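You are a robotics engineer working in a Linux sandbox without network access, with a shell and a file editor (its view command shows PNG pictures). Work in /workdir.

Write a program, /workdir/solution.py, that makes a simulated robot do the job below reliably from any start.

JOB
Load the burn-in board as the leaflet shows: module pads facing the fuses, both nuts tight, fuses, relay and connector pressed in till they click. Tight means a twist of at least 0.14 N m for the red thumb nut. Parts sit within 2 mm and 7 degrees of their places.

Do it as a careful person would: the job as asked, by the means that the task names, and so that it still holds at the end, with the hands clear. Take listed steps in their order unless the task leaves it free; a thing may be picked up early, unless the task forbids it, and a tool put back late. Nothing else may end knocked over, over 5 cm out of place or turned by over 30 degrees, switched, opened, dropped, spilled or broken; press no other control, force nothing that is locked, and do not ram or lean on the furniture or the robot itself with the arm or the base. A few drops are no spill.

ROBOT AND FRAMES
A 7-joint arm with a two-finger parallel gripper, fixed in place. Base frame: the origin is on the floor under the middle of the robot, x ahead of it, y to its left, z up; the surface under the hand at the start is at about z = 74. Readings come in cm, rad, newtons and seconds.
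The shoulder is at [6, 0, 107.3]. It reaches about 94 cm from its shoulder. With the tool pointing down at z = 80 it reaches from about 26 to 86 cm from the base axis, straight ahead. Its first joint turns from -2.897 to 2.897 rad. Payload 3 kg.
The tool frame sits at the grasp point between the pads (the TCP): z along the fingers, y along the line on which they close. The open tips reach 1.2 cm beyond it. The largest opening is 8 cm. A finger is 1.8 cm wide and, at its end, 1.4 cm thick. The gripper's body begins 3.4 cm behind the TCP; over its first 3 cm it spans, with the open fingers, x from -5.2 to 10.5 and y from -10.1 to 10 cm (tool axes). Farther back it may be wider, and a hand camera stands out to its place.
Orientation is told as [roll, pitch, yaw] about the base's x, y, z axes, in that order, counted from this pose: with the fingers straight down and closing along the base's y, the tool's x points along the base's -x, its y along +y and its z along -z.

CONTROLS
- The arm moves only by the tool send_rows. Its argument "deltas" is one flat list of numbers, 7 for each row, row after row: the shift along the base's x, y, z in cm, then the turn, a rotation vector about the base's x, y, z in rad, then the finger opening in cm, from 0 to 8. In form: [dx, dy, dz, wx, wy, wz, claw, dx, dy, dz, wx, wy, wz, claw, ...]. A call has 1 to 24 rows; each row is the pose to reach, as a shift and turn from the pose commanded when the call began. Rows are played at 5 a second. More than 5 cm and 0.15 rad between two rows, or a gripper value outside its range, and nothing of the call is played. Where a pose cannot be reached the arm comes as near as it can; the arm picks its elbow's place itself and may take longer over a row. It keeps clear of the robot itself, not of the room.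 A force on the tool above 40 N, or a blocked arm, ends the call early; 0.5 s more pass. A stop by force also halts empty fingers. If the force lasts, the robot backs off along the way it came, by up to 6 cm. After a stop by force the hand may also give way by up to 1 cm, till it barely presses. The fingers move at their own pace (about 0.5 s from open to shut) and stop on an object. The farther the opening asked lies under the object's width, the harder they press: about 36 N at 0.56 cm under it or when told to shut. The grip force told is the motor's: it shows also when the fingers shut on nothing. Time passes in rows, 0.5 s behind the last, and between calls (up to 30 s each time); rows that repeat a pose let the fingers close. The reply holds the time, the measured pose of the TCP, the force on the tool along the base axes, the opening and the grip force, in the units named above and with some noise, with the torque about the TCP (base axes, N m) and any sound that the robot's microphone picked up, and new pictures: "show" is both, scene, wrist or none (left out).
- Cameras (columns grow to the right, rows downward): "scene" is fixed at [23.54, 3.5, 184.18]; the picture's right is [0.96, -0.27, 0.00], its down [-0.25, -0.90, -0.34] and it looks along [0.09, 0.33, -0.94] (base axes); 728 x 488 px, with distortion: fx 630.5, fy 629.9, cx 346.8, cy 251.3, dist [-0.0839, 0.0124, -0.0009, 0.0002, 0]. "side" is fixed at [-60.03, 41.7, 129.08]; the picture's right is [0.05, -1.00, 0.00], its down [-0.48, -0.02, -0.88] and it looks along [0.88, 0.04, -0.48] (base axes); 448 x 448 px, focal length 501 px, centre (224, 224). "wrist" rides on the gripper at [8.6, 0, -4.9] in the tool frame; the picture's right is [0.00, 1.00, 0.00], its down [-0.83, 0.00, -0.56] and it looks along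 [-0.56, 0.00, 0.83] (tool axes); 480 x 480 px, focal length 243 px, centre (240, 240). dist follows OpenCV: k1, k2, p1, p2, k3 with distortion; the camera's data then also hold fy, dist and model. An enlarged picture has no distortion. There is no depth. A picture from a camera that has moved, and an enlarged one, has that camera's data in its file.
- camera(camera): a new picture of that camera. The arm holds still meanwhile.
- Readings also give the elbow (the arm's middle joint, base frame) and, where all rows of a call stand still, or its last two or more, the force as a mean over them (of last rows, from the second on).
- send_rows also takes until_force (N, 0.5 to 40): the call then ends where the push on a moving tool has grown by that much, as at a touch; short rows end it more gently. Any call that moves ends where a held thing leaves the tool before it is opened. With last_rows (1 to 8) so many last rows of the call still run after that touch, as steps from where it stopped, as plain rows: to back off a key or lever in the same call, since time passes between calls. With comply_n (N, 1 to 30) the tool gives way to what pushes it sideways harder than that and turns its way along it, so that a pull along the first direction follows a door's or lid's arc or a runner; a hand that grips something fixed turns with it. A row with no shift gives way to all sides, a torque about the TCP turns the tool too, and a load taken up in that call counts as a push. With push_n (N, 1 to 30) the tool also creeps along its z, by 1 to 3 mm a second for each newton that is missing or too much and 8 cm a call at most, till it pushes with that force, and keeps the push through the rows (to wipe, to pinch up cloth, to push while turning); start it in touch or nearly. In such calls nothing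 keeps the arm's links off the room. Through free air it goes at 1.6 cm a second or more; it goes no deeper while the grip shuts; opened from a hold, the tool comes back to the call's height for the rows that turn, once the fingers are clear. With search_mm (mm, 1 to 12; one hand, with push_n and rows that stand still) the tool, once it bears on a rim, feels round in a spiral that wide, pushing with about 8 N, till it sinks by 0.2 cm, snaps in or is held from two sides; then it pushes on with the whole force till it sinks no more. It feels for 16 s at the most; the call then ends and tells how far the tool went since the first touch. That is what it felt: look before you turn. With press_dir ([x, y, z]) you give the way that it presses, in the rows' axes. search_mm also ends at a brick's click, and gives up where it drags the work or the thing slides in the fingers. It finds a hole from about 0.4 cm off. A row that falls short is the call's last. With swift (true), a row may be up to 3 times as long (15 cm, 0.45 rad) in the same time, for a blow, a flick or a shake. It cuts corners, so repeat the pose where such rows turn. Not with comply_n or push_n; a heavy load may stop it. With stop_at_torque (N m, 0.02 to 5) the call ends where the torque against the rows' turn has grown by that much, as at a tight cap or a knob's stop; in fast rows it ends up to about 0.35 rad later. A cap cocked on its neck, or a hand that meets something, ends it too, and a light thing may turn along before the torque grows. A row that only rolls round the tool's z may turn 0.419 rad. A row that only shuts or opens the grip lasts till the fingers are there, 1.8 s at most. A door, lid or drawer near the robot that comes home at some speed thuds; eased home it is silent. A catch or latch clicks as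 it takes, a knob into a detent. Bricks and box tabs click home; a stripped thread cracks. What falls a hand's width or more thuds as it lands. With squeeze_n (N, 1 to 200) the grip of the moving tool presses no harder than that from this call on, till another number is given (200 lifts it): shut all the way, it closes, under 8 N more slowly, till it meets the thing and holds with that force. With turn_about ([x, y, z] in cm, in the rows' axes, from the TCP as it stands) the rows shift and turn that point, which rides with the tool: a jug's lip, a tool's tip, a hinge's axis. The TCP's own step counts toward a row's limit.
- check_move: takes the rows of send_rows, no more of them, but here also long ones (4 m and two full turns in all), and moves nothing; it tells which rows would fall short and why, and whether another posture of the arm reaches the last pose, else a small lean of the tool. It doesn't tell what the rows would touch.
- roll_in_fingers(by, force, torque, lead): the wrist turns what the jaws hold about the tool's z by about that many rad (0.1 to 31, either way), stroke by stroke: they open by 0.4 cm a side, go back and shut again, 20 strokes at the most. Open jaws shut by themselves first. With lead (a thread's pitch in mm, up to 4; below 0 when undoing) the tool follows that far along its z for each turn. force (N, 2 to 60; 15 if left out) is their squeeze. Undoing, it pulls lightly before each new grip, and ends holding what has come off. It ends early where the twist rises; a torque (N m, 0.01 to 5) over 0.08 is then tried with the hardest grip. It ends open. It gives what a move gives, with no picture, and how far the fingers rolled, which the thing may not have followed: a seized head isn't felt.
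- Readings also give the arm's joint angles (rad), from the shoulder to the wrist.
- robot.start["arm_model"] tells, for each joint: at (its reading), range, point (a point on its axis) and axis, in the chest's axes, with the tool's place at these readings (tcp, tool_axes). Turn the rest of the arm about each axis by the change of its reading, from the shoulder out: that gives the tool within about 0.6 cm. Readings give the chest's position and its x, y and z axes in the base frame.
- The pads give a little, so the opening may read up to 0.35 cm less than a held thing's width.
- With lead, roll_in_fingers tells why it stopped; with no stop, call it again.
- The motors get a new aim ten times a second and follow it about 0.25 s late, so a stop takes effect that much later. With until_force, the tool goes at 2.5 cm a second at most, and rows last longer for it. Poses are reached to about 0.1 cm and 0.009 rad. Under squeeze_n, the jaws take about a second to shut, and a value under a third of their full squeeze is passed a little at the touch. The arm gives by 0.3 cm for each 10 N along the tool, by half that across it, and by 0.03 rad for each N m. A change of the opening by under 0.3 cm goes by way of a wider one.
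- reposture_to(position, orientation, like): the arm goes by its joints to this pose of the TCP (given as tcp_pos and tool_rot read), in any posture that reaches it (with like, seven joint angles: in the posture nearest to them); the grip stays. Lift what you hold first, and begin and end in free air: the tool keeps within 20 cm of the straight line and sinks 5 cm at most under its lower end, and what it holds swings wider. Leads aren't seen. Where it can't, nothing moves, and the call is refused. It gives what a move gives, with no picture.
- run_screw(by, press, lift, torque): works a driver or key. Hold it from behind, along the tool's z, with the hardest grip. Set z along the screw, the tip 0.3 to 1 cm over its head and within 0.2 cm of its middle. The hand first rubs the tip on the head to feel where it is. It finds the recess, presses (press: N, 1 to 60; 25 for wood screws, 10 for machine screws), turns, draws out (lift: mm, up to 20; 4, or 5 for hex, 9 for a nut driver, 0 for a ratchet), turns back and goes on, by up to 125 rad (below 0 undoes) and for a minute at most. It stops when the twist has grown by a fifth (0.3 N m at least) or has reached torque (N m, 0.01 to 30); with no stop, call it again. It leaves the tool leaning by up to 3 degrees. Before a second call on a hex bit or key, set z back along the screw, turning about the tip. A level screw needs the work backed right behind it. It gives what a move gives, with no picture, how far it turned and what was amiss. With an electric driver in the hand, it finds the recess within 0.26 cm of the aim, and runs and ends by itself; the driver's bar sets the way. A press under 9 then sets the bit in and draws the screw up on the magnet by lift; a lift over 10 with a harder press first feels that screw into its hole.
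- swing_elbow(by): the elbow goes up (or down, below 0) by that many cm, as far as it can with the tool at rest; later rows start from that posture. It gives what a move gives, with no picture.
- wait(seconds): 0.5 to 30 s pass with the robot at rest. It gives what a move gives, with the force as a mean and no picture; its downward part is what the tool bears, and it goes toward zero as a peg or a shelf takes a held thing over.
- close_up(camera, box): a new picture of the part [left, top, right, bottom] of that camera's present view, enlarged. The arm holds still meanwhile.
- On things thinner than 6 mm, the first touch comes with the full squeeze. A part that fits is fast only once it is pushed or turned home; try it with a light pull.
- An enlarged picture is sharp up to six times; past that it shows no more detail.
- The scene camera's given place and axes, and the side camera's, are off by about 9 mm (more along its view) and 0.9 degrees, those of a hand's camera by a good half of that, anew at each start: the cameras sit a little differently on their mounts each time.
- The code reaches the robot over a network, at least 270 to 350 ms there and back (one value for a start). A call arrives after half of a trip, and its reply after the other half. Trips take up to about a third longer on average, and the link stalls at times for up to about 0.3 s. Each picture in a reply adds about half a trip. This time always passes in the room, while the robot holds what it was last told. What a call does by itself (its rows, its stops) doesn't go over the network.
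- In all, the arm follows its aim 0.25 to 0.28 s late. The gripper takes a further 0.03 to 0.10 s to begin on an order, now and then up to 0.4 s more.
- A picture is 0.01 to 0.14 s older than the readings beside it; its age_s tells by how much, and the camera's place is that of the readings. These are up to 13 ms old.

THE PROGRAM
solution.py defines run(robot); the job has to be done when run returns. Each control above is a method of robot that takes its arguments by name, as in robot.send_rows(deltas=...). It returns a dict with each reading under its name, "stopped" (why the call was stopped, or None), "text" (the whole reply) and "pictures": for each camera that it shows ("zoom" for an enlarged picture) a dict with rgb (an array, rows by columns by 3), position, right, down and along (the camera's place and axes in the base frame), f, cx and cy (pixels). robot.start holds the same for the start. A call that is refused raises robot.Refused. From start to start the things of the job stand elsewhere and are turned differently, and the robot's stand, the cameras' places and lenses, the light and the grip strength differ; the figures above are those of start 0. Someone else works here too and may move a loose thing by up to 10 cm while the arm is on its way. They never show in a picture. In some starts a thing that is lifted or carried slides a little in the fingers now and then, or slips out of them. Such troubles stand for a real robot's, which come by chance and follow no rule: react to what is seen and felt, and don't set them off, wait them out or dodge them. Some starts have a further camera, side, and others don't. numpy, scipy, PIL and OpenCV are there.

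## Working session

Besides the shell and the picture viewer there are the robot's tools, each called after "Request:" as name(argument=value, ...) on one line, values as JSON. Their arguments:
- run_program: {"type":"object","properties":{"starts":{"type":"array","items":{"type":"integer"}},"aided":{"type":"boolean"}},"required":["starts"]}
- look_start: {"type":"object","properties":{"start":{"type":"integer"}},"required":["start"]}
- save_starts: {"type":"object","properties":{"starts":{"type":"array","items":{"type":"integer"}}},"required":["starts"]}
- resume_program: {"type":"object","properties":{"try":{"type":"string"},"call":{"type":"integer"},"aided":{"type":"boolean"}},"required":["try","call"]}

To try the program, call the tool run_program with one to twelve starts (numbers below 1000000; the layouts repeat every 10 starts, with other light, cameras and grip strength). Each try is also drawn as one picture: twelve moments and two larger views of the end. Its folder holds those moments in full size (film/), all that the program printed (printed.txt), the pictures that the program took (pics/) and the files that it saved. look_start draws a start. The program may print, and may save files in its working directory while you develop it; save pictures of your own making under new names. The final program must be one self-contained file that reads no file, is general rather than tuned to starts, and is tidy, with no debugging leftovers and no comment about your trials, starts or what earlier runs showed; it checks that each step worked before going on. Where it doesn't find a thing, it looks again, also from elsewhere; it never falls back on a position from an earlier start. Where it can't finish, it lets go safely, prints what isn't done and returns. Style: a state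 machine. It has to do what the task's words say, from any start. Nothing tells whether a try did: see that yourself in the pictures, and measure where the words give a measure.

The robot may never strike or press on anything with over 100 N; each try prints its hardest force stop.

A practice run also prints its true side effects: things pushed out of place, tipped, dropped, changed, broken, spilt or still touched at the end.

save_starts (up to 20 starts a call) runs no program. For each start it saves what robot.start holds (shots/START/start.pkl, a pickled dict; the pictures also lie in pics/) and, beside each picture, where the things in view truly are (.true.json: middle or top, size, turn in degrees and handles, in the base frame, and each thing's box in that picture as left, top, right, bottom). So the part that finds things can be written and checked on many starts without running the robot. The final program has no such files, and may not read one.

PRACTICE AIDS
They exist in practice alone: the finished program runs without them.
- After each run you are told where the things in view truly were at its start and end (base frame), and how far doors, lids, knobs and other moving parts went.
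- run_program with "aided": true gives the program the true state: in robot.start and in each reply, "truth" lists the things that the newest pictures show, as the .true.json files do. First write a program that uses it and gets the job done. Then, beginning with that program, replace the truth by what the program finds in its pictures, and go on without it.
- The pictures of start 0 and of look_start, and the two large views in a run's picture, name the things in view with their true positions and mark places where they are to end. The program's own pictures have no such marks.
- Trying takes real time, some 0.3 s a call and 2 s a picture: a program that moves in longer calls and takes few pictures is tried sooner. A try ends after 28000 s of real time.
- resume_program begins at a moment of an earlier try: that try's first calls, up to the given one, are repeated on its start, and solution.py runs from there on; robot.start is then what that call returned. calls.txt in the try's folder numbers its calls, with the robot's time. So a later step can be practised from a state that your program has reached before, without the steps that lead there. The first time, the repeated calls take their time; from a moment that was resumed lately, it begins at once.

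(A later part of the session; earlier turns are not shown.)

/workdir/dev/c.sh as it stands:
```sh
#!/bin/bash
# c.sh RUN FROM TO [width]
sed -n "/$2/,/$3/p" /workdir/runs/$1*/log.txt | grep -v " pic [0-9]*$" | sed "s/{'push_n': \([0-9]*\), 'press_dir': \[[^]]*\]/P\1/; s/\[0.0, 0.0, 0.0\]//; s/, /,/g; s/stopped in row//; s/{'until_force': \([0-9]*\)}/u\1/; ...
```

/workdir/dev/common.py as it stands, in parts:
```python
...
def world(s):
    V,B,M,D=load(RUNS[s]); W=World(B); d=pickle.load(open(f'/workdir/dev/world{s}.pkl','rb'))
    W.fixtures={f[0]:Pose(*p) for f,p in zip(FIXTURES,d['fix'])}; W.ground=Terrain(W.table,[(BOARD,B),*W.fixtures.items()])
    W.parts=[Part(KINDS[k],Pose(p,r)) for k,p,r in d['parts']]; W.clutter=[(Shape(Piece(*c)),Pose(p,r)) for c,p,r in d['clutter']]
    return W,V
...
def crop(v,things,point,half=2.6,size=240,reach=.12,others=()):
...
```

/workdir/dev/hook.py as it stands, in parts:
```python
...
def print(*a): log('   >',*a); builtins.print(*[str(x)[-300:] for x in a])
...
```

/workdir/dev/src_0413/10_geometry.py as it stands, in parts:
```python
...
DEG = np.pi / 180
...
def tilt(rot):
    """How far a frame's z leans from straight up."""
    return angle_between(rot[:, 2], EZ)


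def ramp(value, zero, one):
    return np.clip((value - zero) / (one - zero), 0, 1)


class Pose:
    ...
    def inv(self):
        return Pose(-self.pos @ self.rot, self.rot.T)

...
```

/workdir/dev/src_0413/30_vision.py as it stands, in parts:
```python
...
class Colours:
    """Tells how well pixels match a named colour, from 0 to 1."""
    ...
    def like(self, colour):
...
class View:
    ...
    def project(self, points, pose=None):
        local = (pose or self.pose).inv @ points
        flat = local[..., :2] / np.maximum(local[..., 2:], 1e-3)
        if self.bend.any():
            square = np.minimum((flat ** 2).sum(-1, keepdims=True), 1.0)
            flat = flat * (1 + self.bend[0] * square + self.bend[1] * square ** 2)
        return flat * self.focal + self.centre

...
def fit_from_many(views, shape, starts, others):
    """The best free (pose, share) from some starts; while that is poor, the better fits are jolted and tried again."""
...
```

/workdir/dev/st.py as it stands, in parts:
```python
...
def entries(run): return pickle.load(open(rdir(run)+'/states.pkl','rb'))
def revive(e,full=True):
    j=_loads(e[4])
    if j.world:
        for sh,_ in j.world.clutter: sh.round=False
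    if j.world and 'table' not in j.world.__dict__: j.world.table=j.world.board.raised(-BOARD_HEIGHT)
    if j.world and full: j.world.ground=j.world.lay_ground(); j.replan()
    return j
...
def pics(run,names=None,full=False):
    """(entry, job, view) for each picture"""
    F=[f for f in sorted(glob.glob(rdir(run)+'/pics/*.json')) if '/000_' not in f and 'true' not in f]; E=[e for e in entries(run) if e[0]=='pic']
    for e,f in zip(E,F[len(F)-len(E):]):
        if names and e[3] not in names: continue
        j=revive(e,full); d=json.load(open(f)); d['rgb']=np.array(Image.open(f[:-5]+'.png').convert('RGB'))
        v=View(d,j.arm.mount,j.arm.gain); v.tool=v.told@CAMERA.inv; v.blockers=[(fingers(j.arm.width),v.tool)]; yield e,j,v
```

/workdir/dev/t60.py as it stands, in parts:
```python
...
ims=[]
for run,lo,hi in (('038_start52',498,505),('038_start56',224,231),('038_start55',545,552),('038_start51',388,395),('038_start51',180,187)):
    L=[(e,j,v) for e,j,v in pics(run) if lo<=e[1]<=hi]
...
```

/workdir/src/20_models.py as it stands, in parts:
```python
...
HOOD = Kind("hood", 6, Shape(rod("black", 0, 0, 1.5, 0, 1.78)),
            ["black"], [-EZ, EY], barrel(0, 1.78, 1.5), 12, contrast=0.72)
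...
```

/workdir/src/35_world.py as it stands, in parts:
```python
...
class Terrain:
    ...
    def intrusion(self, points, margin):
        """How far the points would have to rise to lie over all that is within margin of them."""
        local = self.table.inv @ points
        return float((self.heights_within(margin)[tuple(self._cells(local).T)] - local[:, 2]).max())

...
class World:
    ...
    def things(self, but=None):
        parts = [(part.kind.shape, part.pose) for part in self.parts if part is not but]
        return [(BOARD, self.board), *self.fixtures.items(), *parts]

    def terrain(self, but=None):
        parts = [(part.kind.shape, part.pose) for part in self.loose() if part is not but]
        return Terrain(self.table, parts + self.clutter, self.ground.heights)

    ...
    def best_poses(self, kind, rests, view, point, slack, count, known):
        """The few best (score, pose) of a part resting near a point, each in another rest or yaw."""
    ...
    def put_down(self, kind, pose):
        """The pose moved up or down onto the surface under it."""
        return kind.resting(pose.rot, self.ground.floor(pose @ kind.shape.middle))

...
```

View /workdir/pics/a.png

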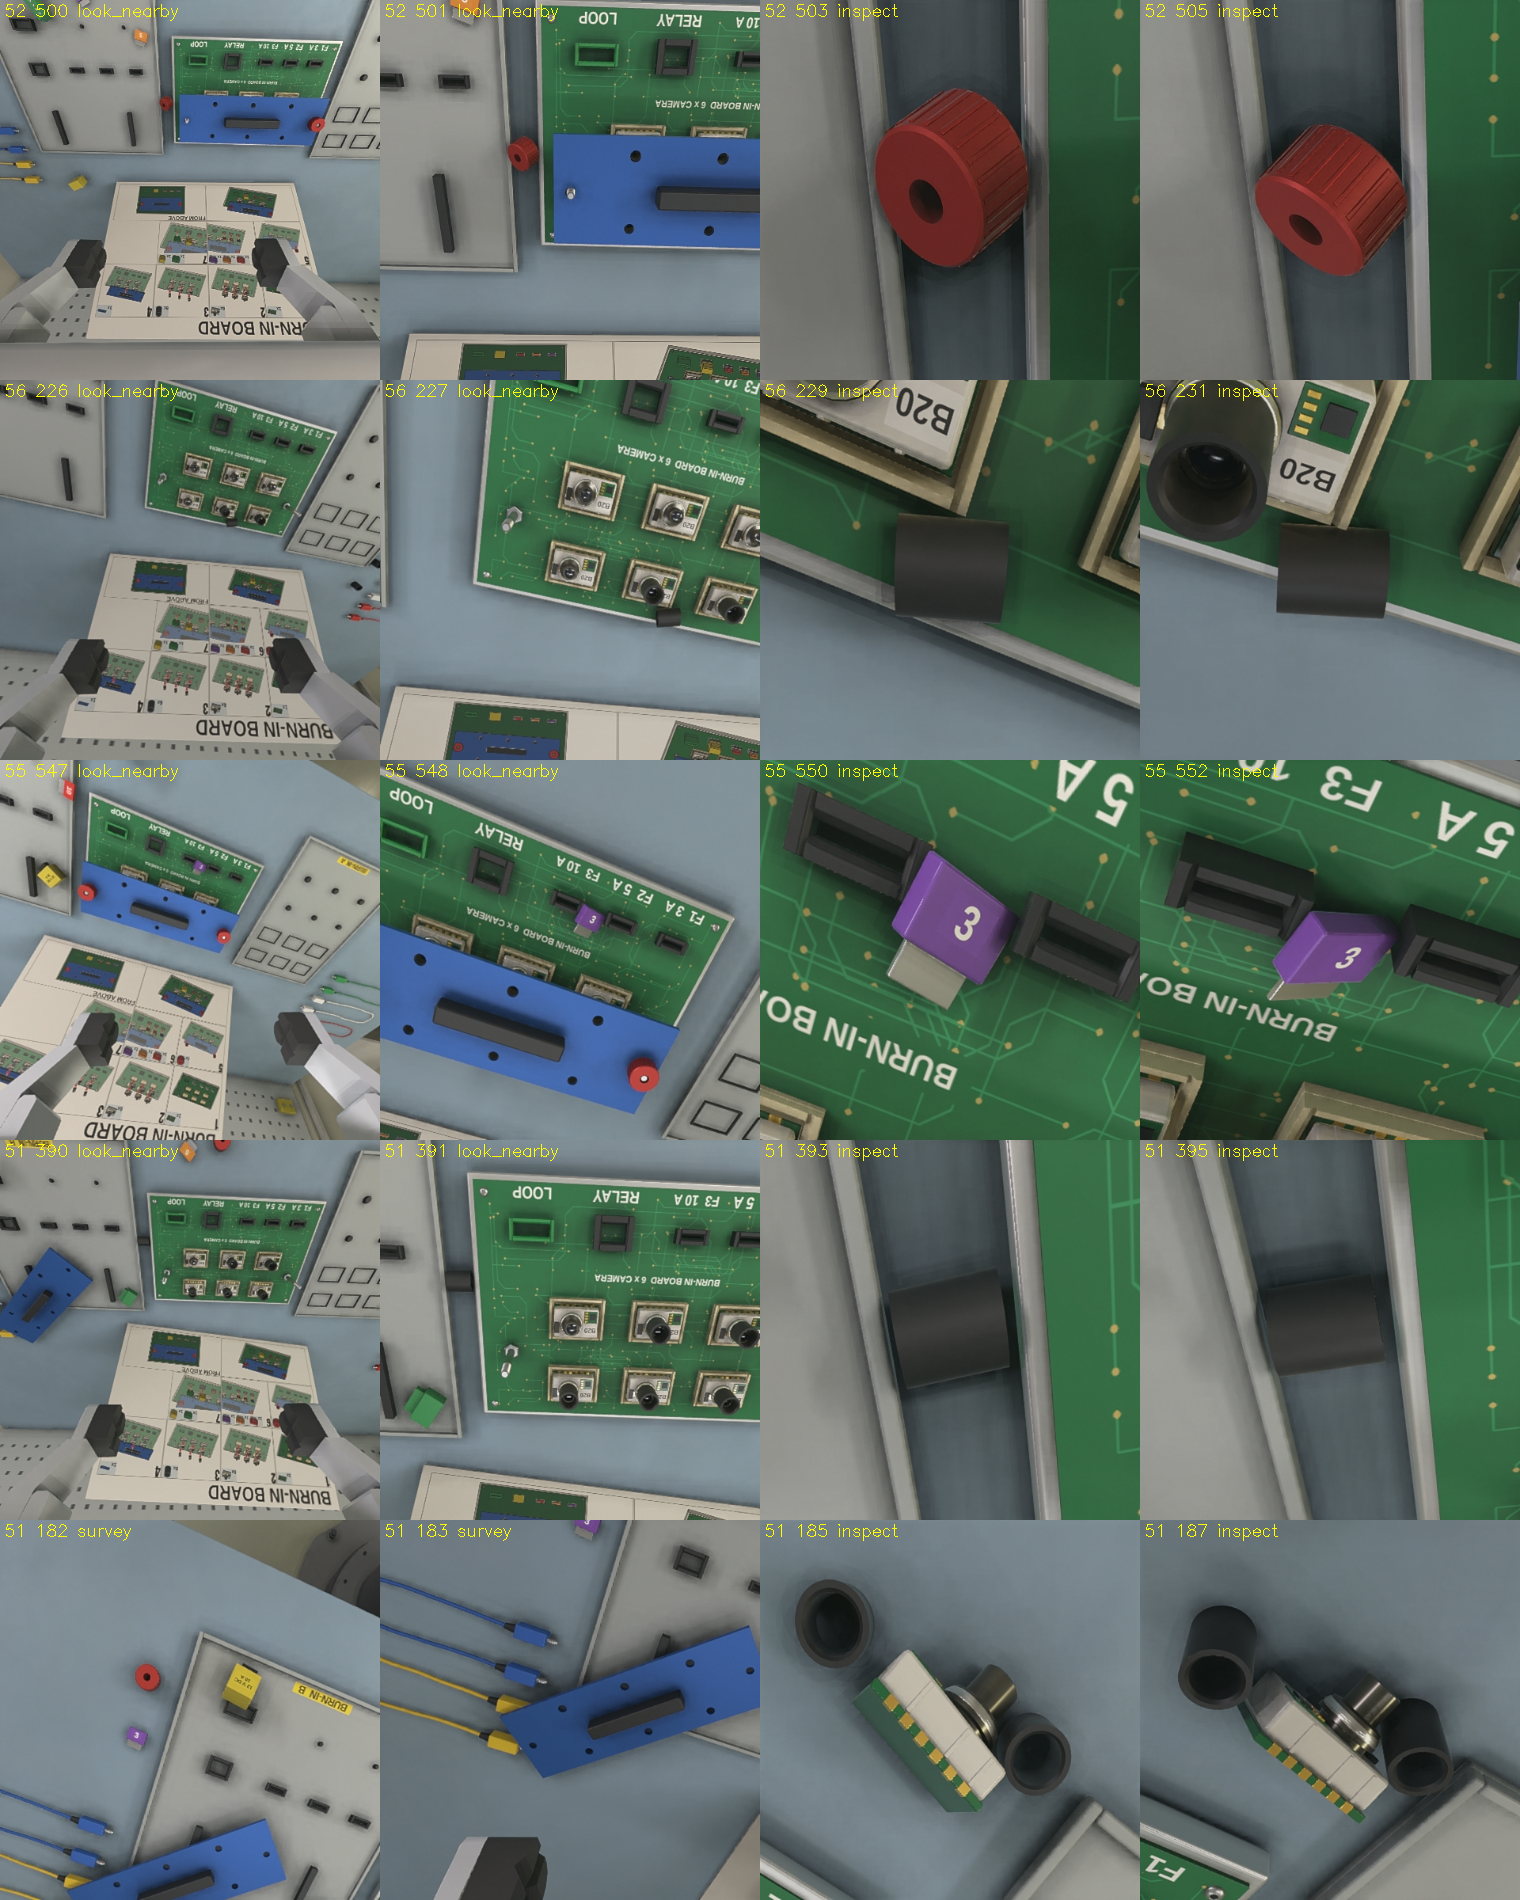

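```bash
cd /workdir/dev; cat > t61.py <<'E'
from st import *
ims=[]
for run,lo,hi in (('038_start52',502,505),('038_start56',228,231),('038_start55',549,552),('038_start51',392,395)):
    L=[(e,j,v) for e,j,v in pics(run,['inspect'],True) if lo<=e[1]<=hi]
    j=L[-1][1]; views=[v for _,_,v in L]; p=j.part; B=j.world.board
    print(run,'seen',(B.inv@p.middle).round(2),round(tilt(p.pose.rot)/DEG))
    kind,others=p.kind,j.world.things(but=p)
    bp=j.world.best_poses(kind,kind.rests,views[0],p.middle,2.5,4,others)
    print([(round(s,2),(B.inv@q@kind.shape.middle).round(2).tolist()) for s,q in bp])
    starts=[j.world.put_down(kind,q) for _,q in bp]
    pose,share=fit_from_many(views,kind.shape,(p.pose,*starts),others)
    print(' fit',(B.inv@pose@kind.shape.middle).round(2),round(tilt(pose.rot)/DEG),share,'intr',j.world.terrain(but=p).intrusion(pose@kind.points,.3))
    ims+=[crop(v,[(kind.shape,pose)],p.middle,2.4,380,.1,others) for v in views]
cv2.imwrite('/workdir/pics/a.png',np.vstack([np.hstack(ims[i:i+4]) for i in range(0,len(ims),4)])[...,::-1])
E
python3 t61.py
```

```text
038_start52 seen [14.74  1.16 -0.8 ] 30
[(0.67, [14.69, 1.01, -0.71]), (0.6, [14.94, 1.16, -0.31]), (0.55, [14.74, 0.76, -0.31]), (0.54, [14.49, 0.6, -0.31])]
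 fit [14.67  1.02 -0.13] 42 0.8807692307692307 intr 0.5797358795460354
038_start56 seen [-2.48  7.58  0.75] 90
[(0.52, [-2.55, 7.51, 0.75]), (0.48, [-2.41, 7.58, 0.75]), (0.46, [-2.77, 7.37, 0.89]), (0.44, [-2.27, 7.73, 0.75])]
 fit [-2.49  7.58  0.7 ] 90 0.8923611111111112 intr 0.5184056595242765
038_start55 seen [-3.69 -4.85  0.23] 90
[(0.63, [-3.59, -4.95, 0.23]), (0.51, [-3.08, -5.15, 0.94]), (0.47, [-3.64, -5.0, 0.23]), (0.46, [-3.69, -5.66, 0.23])]
 fit [-3.61 -4.99  0.72] 89 0.9256198347107438 intr 0.8519707464957094
038_start51 seen [14.63 -1.96 -0.56] 83
[(0.42, [14.98, -1.96, -0.67]), (0.34, [15.06, -1.89, -0.53]), (0.33, [14.84, -1.75, -0.67]), (0.3, [15.2, -1.82, -0.67])]
 fit [14.49 -3.23  0.57] 86 0.3954802259887006 intr -0.13869266882565512
```

View /workdir/pics/a.png

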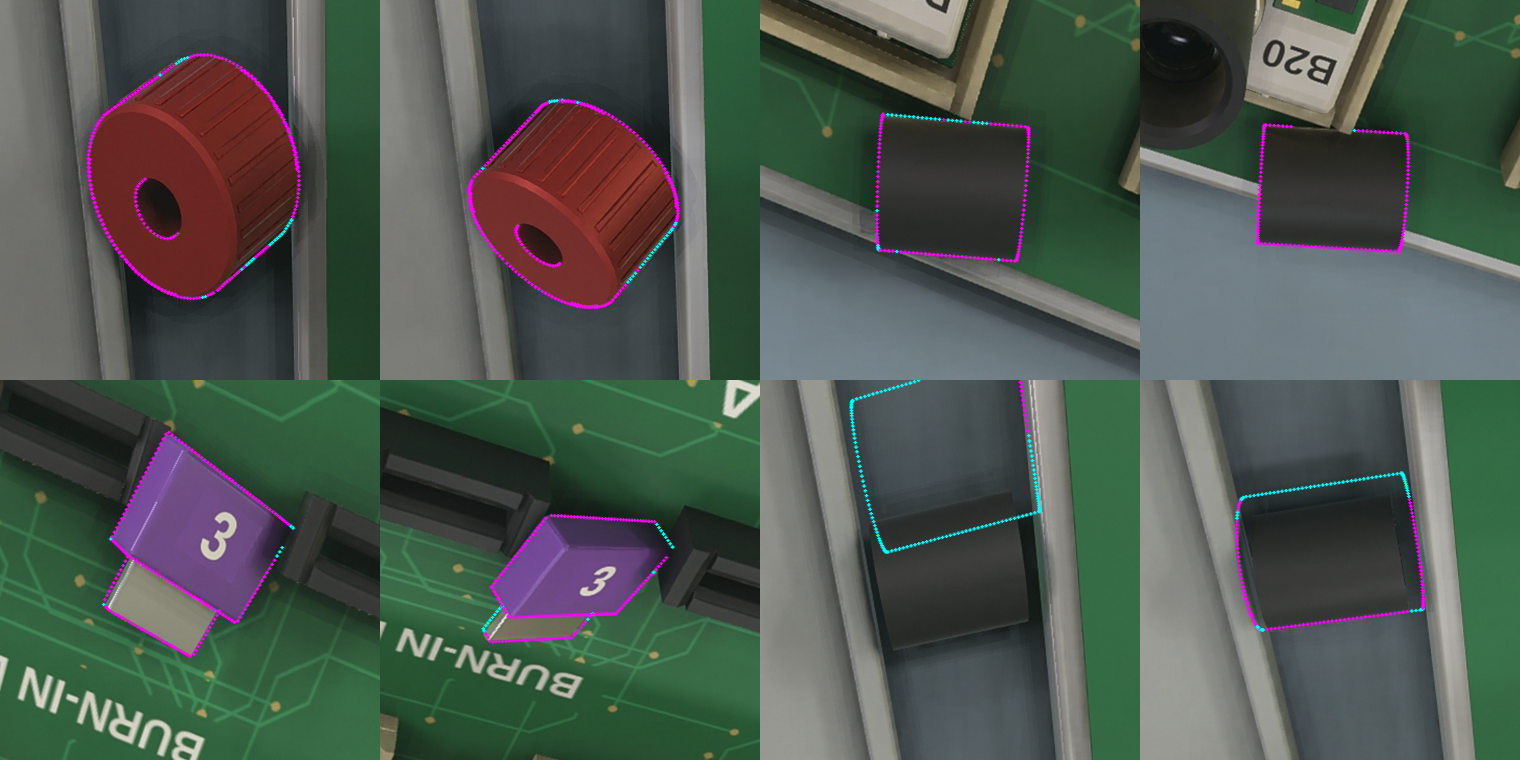

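```bash
cd /workdir/dev; ls ../runs | tail -15; cat > t62.py <<'E'
from st import *
R=['036_start78','037_start44','037_start47']+[f'038_start{s}' for s in (50,51,52,53,55,56)]
out={}
for run in R:
    E=entries(run); ins,outs=[],[]
    picks=[(e[1],revive(e,False)) for e in E if e[0]=='state' and e[3]=='pick']
    for e,j,v in pics(run,['inspect']):
        if j.part.kind is not HOOD: continue
        nxt=[q for n,q in picks if 0<=n-e[1]<=3]
        if not nxt: continue
        pose=nxt[0].part.pose
        m=np.zeros(v.rgb.shape[:2],'u1'); cv2.fillConvexPoly(m,cv2.convexHull(v.project(pose@HOOD.shape.points).astype('i4')),1)
        k=np.ones((9,9),'u1'); a=cv2.erode(m,k)>0; b=(cv2.dilate(m,np.ones((41,41),'u1'))>0)&~(cv2.dilate(m,k)>0)
        ins.append(v.rgb[a][::7]); outs.append(v.rgb[b][::3])
    I,O=Colours(np.concatenate(ins)),Colours(np.concatenate(outs)); d=(O.like('black')>.3)
    print(run,'gain',j.arm.gain.round(2),'in val',np.percentile(I.value,[2,50,98]).round(),'w/v',np.percentile(I.warmth/(I.value+10),[1,5,50,95]).round(2),'| out dark',d.mean().round(2),np.percentile((O.warmth/(O.value+10))[d],[5,25,50,75,95]).round(2))
L=[(e,j,v) for e,j,v in pics('038_start51',['inspect','look_nearby']) if 390<=e[1]<=395]
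ims=[]
for e,j,v in L:
    c=Colours(v.rgb); ims.append(np.vstack([np.clip(v.rgb,0,255)[...,::-1],np.dstack([c.like('black')*255]*3),np.dstack([c.like('black')*ramp(c.warmth/(c.value+10),-.15,-.07)*255]*3)]))
cv2.imwrite('/workdir/pics/a.png',cv2.resize(np.hstack(ims).astype('u1'),None,fx=.7,fy=.7))
E
python3 t62.py
```

```text
030_start68
031_start41
032_start45
033_start43
034_start40
035_start49
036_start78
037_start44
037_start47
038_start50
038_start51
038_start52
038_start53
038_start55
038_start56Traceback (most recent call last):
  File "/workdir/dev/t62.py", line 15, in <module>
    I,O=Colours(np.concatenate(ins)),Colours(np.concatenate(outs)); d=(O.like('black')>.3)
                                     ~~~~~~~^^^^^^^^^^^^^^^^^^^^^^
  File "/workdir/src/30_vision.py", line 18, in __init__
    self.saturation = self.chroma / (self.value + 10)
                      ~~~~~~~~~~~~^~~~~~~~~~~~~~~~~~~
numpy._core._exceptions._ArrayMemoryError: Unable to allocate 8.99 GiB for an array with shape (49117, 49117) and data type float32
```

View /workdir/pics/a.png

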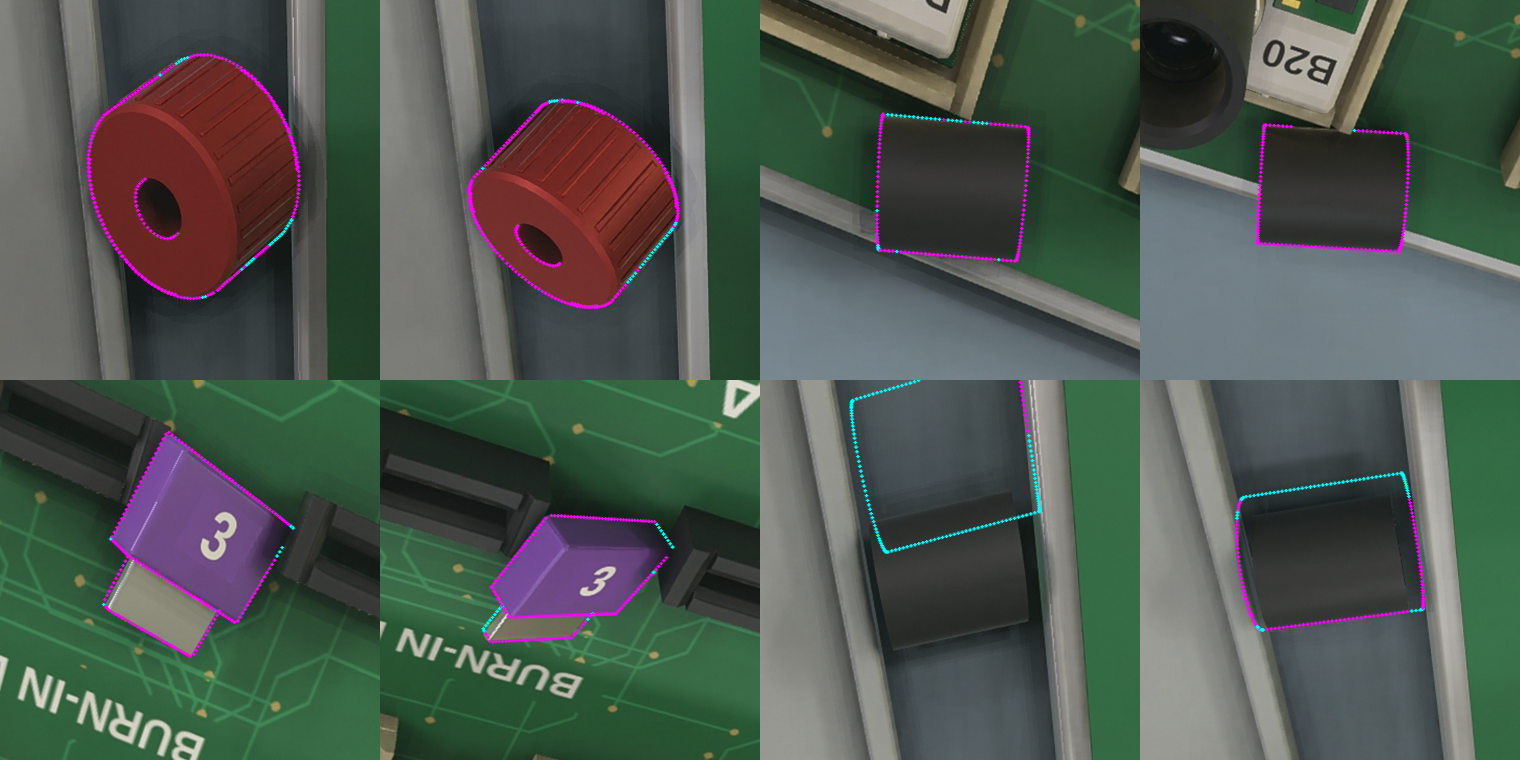

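```bash
cd /workdir/dev; sed -i 's/Colours(np.concatenate(ins)),Colours(np.concatenate(outs))/Colours(np.concatenate(ins)[None]),Colours(np.concatenate(outs)[None])/' t62.py; python3 t62.py
```

```text
036_start78 gain [1.12 1.05 0.98] in val [20. 37. 70.] w/v [-0.2  -0.16 -0.08  0.01] | out dark 0.24 [-0.13 -0.12 -0.11 -0.01  0.01]
037_start44 gain [0.98 0.98 0.94] in val [22. 42. 70.] w/v [-0.16 -0.13 -0.03  0.03] | out dark 0.09 [-0.12 -0.11 -0.02  0.01  0.02]
037_start47 gain [0.98 0.93 0.88] in val [19. 38. 71.] w/v [-0.18 -0.14 -0.07  0.02] | out dark 0.12 [-0.12 -0.11 -0.11 -0.1  -0.09]
038_start50 gain [0.91 0.92 0.95] in val [22. 41. 75.] w/v [-0.19 -0.15 -0.07  0.02] | out dark 0.1 [-0.22 -0.19 -0.12 -0.1   0.02]
038_start51 gain [1.02 0.99 0.98] in val [19. 36. 71.] w/v [-0.19 -0.15 -0.08  0.02] | out dark 0.16 [-0.13 -0.12 -0.12 -0.11 -0.07]
038_start52 gain [1.1  1.05 0.99] in val [ 22.  42. 143.] w/v [-0.2  -0.16 -0.09  0.01] | out dark 0.19 [-0.13 -0.12 -0.11 -0.11 -0.08]
038_start53 gain [0.88 0.87 0.82] in val [20. 45. 72.] w/v [-0.17 -0.12 -0.02  0.03] | out dark 0.21 [-0.13 -0.12 -0.11 -0.1   0.01]
038_start55 gain [0.99 0.98 0.99] in val [21. 41. 72.] w/v [-0.17 -0.14 -0.05  0.02] | out dark 0.21 [-0.13 -0.12 -0.11 -0.05  0.02]
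038_start56 gain [0.97 0.95 0.93] in val [21. 41. 65.] w/v [-0.15 -0.13 -0.07  0.01] | out dark 0.15 [-0.13 -0.06 -0.01  0.01  0.02]
```

View /workdir/pics/a.png

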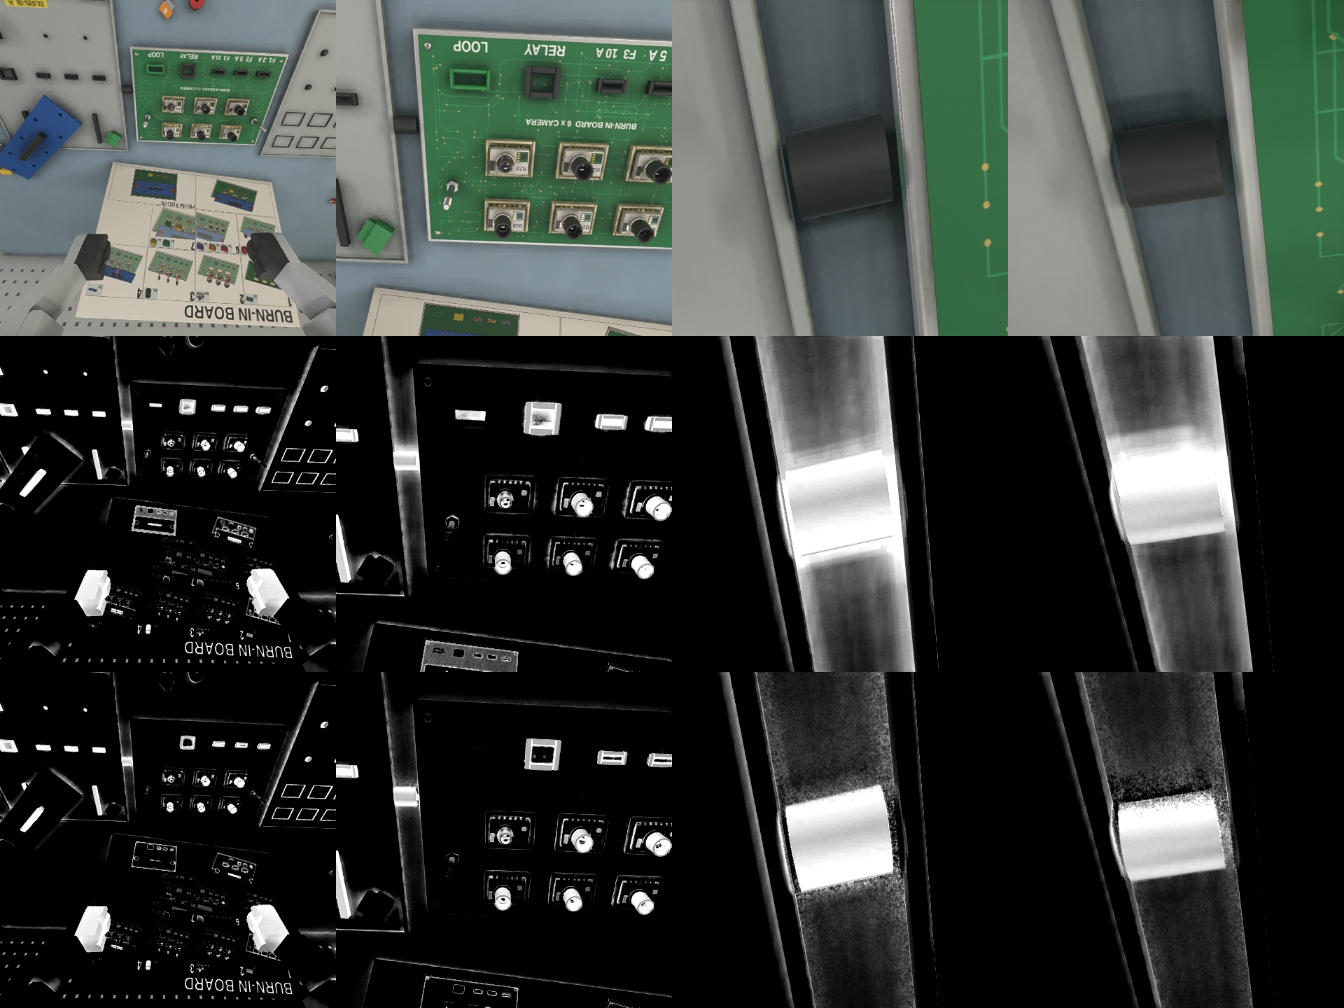

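```bash
cd /workdir/dev; ./c.sh 038_start50 "== inspect.*purple" "== recover @510" 200; grep -B1 -A8 "move lay_down" ../runs/0[23]*/log.txt | grep -E "move lay_down|r1 \[0.0, 0.0, 0.0\]" | cut -c9-150 | head -90; cat > t63.py <<'E'
from st import *
ims=[]
for e,j,v in pics('038_start50'):
    if e[1] in (515,518,521,534) or (e[1]>513 and v.wide and len(ims)<2):
        if v.wide: ims.append(cv2.resize(np.clip(v.rgb[270:440],0,255).astype('u1'),None,fx=3,fy=3,interpolation=cv2.INTER_CUBIC))
cv2.imwrite('/workdir/pics/a.png',np.vstack(ims[:2])[...,::-1])
E
python3 t63.py
```

```text
== inspect @490 purple fuse w1030
 491 t859 r9 [32.42,-0.29,0.9] yaw -0.6 -> [43.29,2.5,10.12] F [-0.7,-0.1,0.0] w 7.99 
 493 t861 r3 [-3.69,-5.96,-4.99] -> [39.66,-3.56,5.3] F [0.1,0.7,0.5] w 7.99 
 part [39.46,-3.41,-0.69] tilt 90.0 share 0.86 
 move lay_down cost 2.33 lean [0,0] area 0.52 tool [39.46,-3.41,0.34] [47.73,-14.32,-0.16]
== pick @494 purple fuse w1034
 495 t865 r8 [-0.11,0.07,-2.16] yaw -0.9 -> [39.41,-3.37,3.05] F [-0.9,-0.3,0.1] w 2.57 
 496 t866 r2 [0.01,-0.01,-1.5] -> [39.44,-3.46,1.47] F [0.6,1.3,0.8] w 2.57 
 497 t868 r2 [0.0,0.0,-0.83] u4 -> [39.46,-3.4,0.78] F [-0.0,-0.3,-0.4] w 2.57 
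 498 t870 r3 [0.0,0.0,-0.49] u3 -> [39.36,-3.39,0.24] F [0.2,0.6,0.2] w 2.57 3: TOUCH 
 499 t875 r1 -> [39.36,-3.39,0.24] F [0.0,0.1,0.0] w 1.48 
 500 t877 r3 [0.0,0.0,2.0] -> [39.37,-3.42,2.18] F [0.8,-0.0,-0.6] w 1.48 
== lay_down @500 purple fuse w1044
 501 t880 r10 [8.28,-10.89,-0.0] yaw -0.7 -> [47.61,-14.29,2.39] F [-0.1,0.1,-0.3] w 1.48 
 502 t882 r5 [0.03,0.01,-2.15] u3 -> [47.68,-14.21,0.11] F [0.4,-0.0,-0.4] w 1.48 
 503 t884 r16 [0.0,0.0,-1.5] u2 -> [47.69,-14.28,-0.24] F [-0.8,0.2,1.0] w 1.48 6: TOUCH 
 504 t885 r1 -> [47.7,-14.27,-0.24] F [-0.1,-0.1,0.0] w 2.56 
 505 t887 r5 [0.0,0.0,5.5] -> [47.7,-14.32,5.27] F [-0.1,-0.4,1.0] w 2.56 
 part [47.77,-14.33,-1.17] tilt 90.0 share 0.86 board 0.81 [0.2 0.08]
== choose @505 purple fuse w1052
== inspect @505 purple fuse w1052
 506 t889 swing_elbow {'by': 20} -> [47.71,-14.32,5.24] F [0.1,-0.4,0.7] w 2.56 Q [0.2,0.4,-0.2,2.4,0.2,0.4,1.2] {'out of reach,approached as far as the arm can': 'row 1'}
 507 t892 r13 [3.62,6.02,4.44] yaw 1.6 -> [51.35,-8.23,9.69] F [-0.1,0.6,0.1] w 7.99 
 509 t894 r3 [-3.57,-6.05,-5.0] -> [47.51,-14.32,4.7] F [0.5,-0.4,-0.5] w 7.99 
 SETBACK the part is not where it was seen
 part [47.77,-14.33,-1.17] tilt 90.0 share 0.0 
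 move swing_upright cost 0 lean [0,90] area 0.36 tool [47.28,-15.15,-0.14] [-9.8,-4.57,2.13]
 > purple fuse: the part is not where it was seen
== recover @510 purple fuse w1058
020_start26/log.txt:   move lay_down cost 1.07 lean [5, 9] area 0.29 tool [37.06, 1.25, 0.38] [-10.18, -14.23, -0.02]
020_start26/log.txt-   524 t1083 r1 [0.0, 0.0, 0.0]  -> [37.05, 1.23, 0.36] F [0.4, 0.0, 1.9] w 1.8  
020_start26/log.txt:   move lay_down cost 1.86 lean [3, 3] area 0.24 tool [22.23, -7.1, 0.38] [-10.5, -13.41, -0.13]
020_start26/log.txt:   move lay_down cost 4.88 lean [24, 24] area 0.11 tool [38.5, -10.82, 0.72] [-10.28, -14.12, 0.22]
020_start26/log.txt-   652 t1298 r1 [0.0, 0.0, 0.0]  -> [38.42, -10.92, 0.7] F [-0.0, -0.0, 0.0] w 1.78  
023_start36/log.txt:   move lay_down cost 5.07 lean [45, 30] area 0.44 tool [-19.5, 2.4, 1.14] [-10.95, -14.31, 0.31]
023_start36/log.txt-   618 t1047 r1 [0.0, 0.0, 0.0]  -> [-19.4, 2.46, 1.2] F [-0.2, 0.3, 0.3] w 2.05  
024_start40/log.txt:   move lay_down cost 2.28 lean [0, 0] area 0.57 tool [39.6, -3.29, 0.3] [47.84, -14.19, -0.2]
024_start40/log.txt-   402 t804 r1 [0.0, 0.0, 0.0]  -> [39.59, -3.31, 0.28] F [0.0, 0.1, 0.3] w 1.77  
024_start40/log.txt:   move lay_down cost 2.52 lean [3, 3] area 0.04 tool [14.17, 12.82, -0.15] [48.28, -13.96, -0.15]
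024_start40/log.txt-   452 t887 r1 [0.0, 0.0, 0.0]  -> [14.11, 12.84, -0.19] F [0.2, -0.1, -0.1] w 2.32  
024_start40/log.txt:   move lay_down cost 0.43 lean [0, 0] area 0.52 tool [-10.18, -12.73, -0.2] [47.67, -14.14, -0.2]
024_start40/log.txt-   500 t971 r1 [0.0, 0.0, 0.0]  -> [-10.19, -12.67, -0.23] F [0.1, -0.1, 0.0] w 1.78  
025_start48/log.txt:   move lay_down cost 3.0 lean [0, 0] area 0.52 tool [-26.51, 8.98, 0.98] [-40.02, -17.04, 0.48]
025_start48/log.txt-   42 t74 r1 [0.0, 0.0, 0.0]  -> [-26.49, 9.03, 0.96] F [-0.6, -1.0, 0.1] w 1.41  
026_start48/log.txt:   move lay_down cost 3.0 lean [0, 0] area 0.52 tool [-26.48, 9.01, 0.98] [-40.03, -17.0, 0.48]
026_start48/log.txt-   43 t76 r1 [0.0, 0.0, 0.0]  -> [-26.55, 9.07, 0.91] F [1.3, -1.1, 0.5] w 1.42  
027_start48/log.txt:   move lay_down cost 3.0 lean [0, 0] area 0.52 tool [-26.49, 8.97, 0.98] [-39.99, -17.04, 0.48]
027_start48/log.txt-   43 t78 r1 [0.0, 0.0, 0.0]  -> [-26.53, 9.09, 0.96] F [0.4, -0.8, 0.6] w 1.44  
028_start48/log.txt:   move lay_down cost 3.0 lean [0, 0] area 0.52 tool [-26.49, 8.98, 0.98] [-39.97, -17.05, 0.48]
028_start48/log.txt-   43 t73 r1 [0.0, 0.0, 0.0]  -> [-26.47, 9.05, 0.95] F [1.3, -0.1, 0.4] w 1.41  
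031_start41/log.txt:   move lay_down cost 3.92 lean [17, 27] area 0.39 tool [3.04, -14.67, 0.4] [48.16, -12.11, 0.41]
031_start41/log.txt-   355 t710 r1 [0.0, 0.0, 0.0]  -> [3.05, -14.7, 0.39] F [0.3, 0.1, -0.0] w 2.09  
031_start41/log.txt:   move lay_down cost 1.39 lean [15, 15] area 0.33 tool [7.55, -13.57, -0.01] [47.47, -12.72, -0.01]
031_start41/log.txt-   493 t981 r1 [0.0, 0.0, 0.0]  -> [7.58, -13.53, 0.01] F [-0.1, -0.1, -0.1] w 1.77  
031_start41/log.txt:   move lay_down cost 1.34 lean [18, 18] area 0.32 tool [15.75, -16.21, 0.02] [47.59, -12.66, 0.02]
031_start41/log.txt-   543 t1070 r1 [0.0, 0.0, 0.0]  -> [15.74, -16.18, -0.02] F [0.2, -0.0, 0.1] w 1.8  
031_start41/log.txt:   move lay_down cost 3.12 lean [30, 30] area 0.23 tool [18.5, 7.69, 1.38] [47.74, -12.69, 1.0]
031_start41/log.txt:   move lay_down cost 6.14 lean [48, 39] area 0.5 tool [31.73, 4.7, 1.15] [48.39, -13.88, 1.04]
031_start41/log.txt-   637 t1260 r1 [0.0, 0.0, 0.0]  -> [31.73, 4.71, 1.06] F [0.3, -0.4, 0.1] w 2.91  
032_start45/log.txt:   move lay_down cost 7.1 lean [27, 27] area 0.3 tool [-26.16, 17.03, 1.87] [-8.62, -15.58, 1.87]
032_start45/log.txt-   150 t302 r1 [0.0, 0.0, 0.0]  -> [-26.26, 16.99, 1.94] F [-0.4, -0.0, 0.5] w 0.85  
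032_start45/log.txt:   move lay_down cost 0.76 lean [2, 0] area 0.33 tool [15.89, -7.58, 0.86] [-5.91, -14.67, -0.03]
032_start45/log.txt-   506 t952 r1 [0.0, 0.0, 0.0]  -> [15.8, -7.49, 0.79] F [-0.3, 0.1, 0.0] w 1.8  
032_start45/log.txt:   move lay_down cost 0.0 lean [0, 0] area 1.57 tool [18.11, 4.64, 1.27] [-6.29, -14.05, 0.77]
032_start45/log.txt-   558 t1040 r1 [0.0, 0.0, 0.0]  -> [18.15, 4.63, 1.2] F [-0.1, 0.0, -0.3] w 2.52  
032_start45/log.txt:   move lay_down cost 5.36 lean [28, 51] area 0.69 tool [-6.38, -14.19, 1.24] [-7.51, -15.18, 0.78]
032_start45/log.txt-   575 t1071 r1 [0.0, 0.0, 0.0]  -> [-6.31, -14.31, 1.21] F [-0.1, 0.0, -0.0] w 2.5  
033_start43/log.txt:   move lay_down cost 5.04 lean [39, 31] area 0.53 tool [-13.63, 12.38, 0.31] [48.4, -13.21, 0.27]
033_start43/log.txt-   308 t521 r1 [0.0, 0.0, 0.0]  -> [-13.56, 12.5, 0.2] F [-0.3, -0.1, -0.5] w 1.4  
033_start43/log.txt:   move lay_down cost 2.71 lean [18, 1] area 0.05 tool [16.58, -0.18, 0.74] [47.96, -12.18, -0.15]
033_start43/log.txt-   508 t929 r1 [0.0, 0.0, 0.0]  -> [16.64, -0.19, 0.76] F [-0.1, -0.2, 0.1] w 0.0  
033_start43/log.txt:   move lay_down cost 4.47 lean [33, 30] area 0.15 tool [14.72, -1.93, 0.86] [47.88, -12.63, 0.87]
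033_start43/log.txt-   522 t972 r1 [0.0, 0.0, 0.0]  -> [14.74, -1.9, 0.81] F [-0.3, 0.1, 0.1] w 1.81  
033_start43/log.txt:   move lay_down cost 2.83 lean [30, 30] area 0.28 tool [48.19, -12.16, 0.3] [48.17, -12.13, 0.09]
033_start43/log.txt-   537 t999 r1 [0.0, 0.0, 0.0]  -> [48.23, -12.19, 0.26] F [-0.1, 0.1, 0.0] w 1.78  
033_start43/log.txt:   move lay_down cost 4.65 lean [21, 30] area 0.51 tool [27.03, -15.36, 0.48] [47.76, -12.54, 0.43]
033_start43/log.txt-   588 t1091 r1 [0.0, 0.0, 0.0]  -> [27.03, -15.33, 0.54] F [0.0, -0.3, -0.0] w 1.78  
035_start49/log.txt:   move lay_down cost 1.8 lean [15, 15] area 0.27 tool [22.28, -10.57, 0.49] [47.55, -1.17, -0.01]
035_start49/log.txt-   466 t884 r1 [0.0, 0.0, 0.0]  -> [22.34, -10.52, 0.47] F [-0.1, 0.4, 0.4] w 1.78  
035_start49/log.txt:   move lay_down cost 1.39 lean [15, 15] area 0.33 tool [36.58, -15.95, -0.01] [47.74, -0.73, -0.01]
035_start49/log.txt-   517 t969 r1 [0.0, 0.0, 0.0]  -> [36.55, -16.02, -0.05] F [-0.2, 0.3, -0.1] w 1.8  
035_start49/log.txt:   move lay_down cost 4.78 lean [30, 57] area 0.43 tool [6.17, -13.16, 1.99] [48.56, -1.59, 1.23]
035_start49/log.txt:   move lay_down cost 4.99 lean [61, 30] area 0.97 tool [48.0, -0.42, 1.95] [48.88, -2.14, 0.53]
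035_start49/log.txt-   648 t1240 r1 [0.0, 0.0, 0.0]  -> [48.04, -0.46, 1.91] F [-0.0, -0.0, 0.7] w 1.36 Q [-2.5, 0.8, 0.8, 2.3, 1.3, 0.6, 0.3]
035_start49/log.txt:   move lay_down cost 3.85 lean [56, 33] area 0.86 tool [48.87, 0.02, 1.23] [48.18, -0.91, 0.28]
035_start49/log.txt-   666 t1281 r1 [0.0, 0.0, 0.0]  -> [48.88, 0.09, 1.15] F [0.0, 0.0, 0.2] w 2.9  
035_start49/log.txt:   move lay_down cost 5.0 lean [36, 51] area 0.94 tool [47.86, -0.29, 0.47] [48.95, 0.14, 0.56]
035_start49/log.txt-   683 t1315 r1 [0.0, 0.0, 0.0]  -> [47.79, -0.28, 0.44] F [-0.1, -0.0, 1.3] w 2.93 Q [-2.4, 0.7, 0.8, 2.4, 0.9, 0.2, -2.3
036_start78/log.txt:   move lay_down cost 1.6 lean [0, 0] area 0.26 tool [29.94, -11.01, 0.31] [-38.96, -17.83, -0.19]
036_start78/log.txt-   530 t902 r1 [0.0, 0.0, 0.0]  -> [29.93, -10.99, 0.25] F [-0.2, 0.1, -0.0] w 1.8  
037_start44/log.txt:   move lay_down cost 3.85 lean [21, 21] area 0.5 tool [10.44, -15.93, 0.22] [47.46, -5.49, 0.22]
037_start44/log.txt-   379 t675 r1 [0.0, 0.0, 0.0]  -> [10.47, -16.01, 0.11] F [-0.0, 0.2, -0.1] w 2.08  
037_start44/log.txt:   move lay_down cost 1.58 lean [0, 0] area 0.52 tool [38.53, -2.45, 0.3] [47.1, -6.05, -0.2]
037_start44/log.txt-   480 t863 r1 [0.0, 0.0, 0.0]  -> [38.45, -2.43, 0.31] F [0.5, 0.2, 0.2] w 1.8  
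037_start44/log.txt:   move lay_down cost 3.11 lean [0, 0] area 0.18 tool [17.22, -3.27, 0.3] [47.31, -5.59, -0.2]
037_start44/log.txt-   532 t954 r1 [0.0, 0.0, 0.0]  -> [17.15, -3.26, 0.29] F [0.3, -0.1, 1.1] w 2.19  
037_start44/log.txt:   move lay_down cost 4.64 lean [38, 51] area 0.52 tool [18.31, -17.17, 1.39] [47.64, -6.42, 0.5]
037_start44/log.txt:   move lay_down cost 5.01 lean [36, 51] area 0.94 tool [47.16, -5.74, 0.47] [47.94, -4.88, 0.56]
037_start44/log.txt-   670 t1203 r1 [0.0, 0.0, 0.0]  -> [47.21, -5.75, 0.48] F [0.2, 0.1, -0.1] w 2.9  
037_start44/log.txt:   move lay_down cost 3.59 lean [20, 39] area 1.02 tool [45.6, -9.08, 0.63] [47.52, -6.21, 0.28]
037_start44/log.txt-   686 t1234 r1 [0.0, 0.0, 0.0]  -> [45.66, -9.12, 0.64] F [0.0, -0.2, 1.0] w 2.88 Q [-1.5, 0.7, 0.8, 2.4, 1.2, -0.4, -1.6
037_start44/log.txt:   move lay_down cost 7.62 lean [45, 42] area 0.11 tool [45.52, -3.72, 0.81] [48.08, -7.19, 1.61]
037_start47/log.txt:   move lay_down cost 2.42 lean [0, 0] area 0.26 tool [18.75, -1.03, 0.3] [47.32, -8.28, -0.2]
037_start47/log.txt-   446 t786 r1 [0.0, 0.0, 0.0]  -> [18.78, -1.01, 0.32] F [-0.2, 0.1, 0.3] w 1.78  
037_start47/log.txt:   move lay_down cost 1.34 lean [6, 12] area 0.28 tool [18.52, -10.12, 0.39] [47.62, -7.66, -0.03]
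037_start47/log.txt-   498 t863 r1 [0.0, 0.0, 0.0]  -> [18.49, -9.96, 0.37] F [-0.1, 0.3, -0.2] w 1.8  
037_start47/log.txt:   move lay_down cost 0.36 lean [0, 0] area 0.52 tool [39.35, -5.52, 0.3] [47.78, -7.4, -0.2]
037_start47/log.txt-   552 t954 r1 [0.0, 0.0, 0.0]  -> [39.31, -5.54, 0.25] F [-0.1, -0.2, 1.8] w 1.78  
038_start50/log.txt:   move lay_down cost 2.33 lean [0, 0] area 0.52 tool [39.46, -3.41, 0.34] [47.73, -14.32, -0.16]
038_start50/log.txt-   499 t875 r1 [0.0, 0.0, 0.0]  -> [39.36, -3.39, 0.24] F [0.0, 0.1, 0.0] w 1.48  
038_start51/log.txt:   move lay_down cost 3.63 lean [0, 16] area 0.12 tool [-11.63, -13.48, 1.74] [46.94, -15.68, 1.57]
038_start51/log.txt-   212 t395 r1 [0.0, 0.0, 0.0]  -> [-11.68, -13.41, 1.71] F [-0.1, -0.1, 0.1] w 3.25  
038_start51/log.txt:   move lay_down cost 5.44 lean [52, 30] area 0.82 tool [47.94, -15.13, 0.71] [47.93, -16.19, 0.22]
038_start51/log.txt-   230 t432 r1 [0.0, 0.0, 0.0]  -> [47.97, -15.11, 0.65] F [0.1, 0.1, -0.1] w 3.3  
038_start51/log.txt:   move lay_down cost 5.63 lean [36, 30] area 0.55 tool [-13.67, -14.38, 0.61] [48.04, -14.96, 0.69]
038_start51/log.txt-   362 t647 r1 [0.0, 0.0, 0.0]  -> [-13.7, -14.29, 0.56] F [0.3, 0.3, 2.1] w 1.39  
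038_start52/log.txt:   move lay_down cost 9.5 lean [39, 31] area 0.29 tool [-3.45, 5.78, 3.35] [48.57, -14.35, 2.13]
038_start52/log.txt-   221 t379 r1 [0.0, 0.0, 0.0]  -> [-3.43, 5.77, 3.28] F [-0.1, -0.0, -0.2] w 0.01  
038_start53/log.txt:   move lay_down cost 5.04 lean [39, 31] area 0.53 tool [-13.65, 12.36, 0.31] [48.39, -13.25, 0.27]
```

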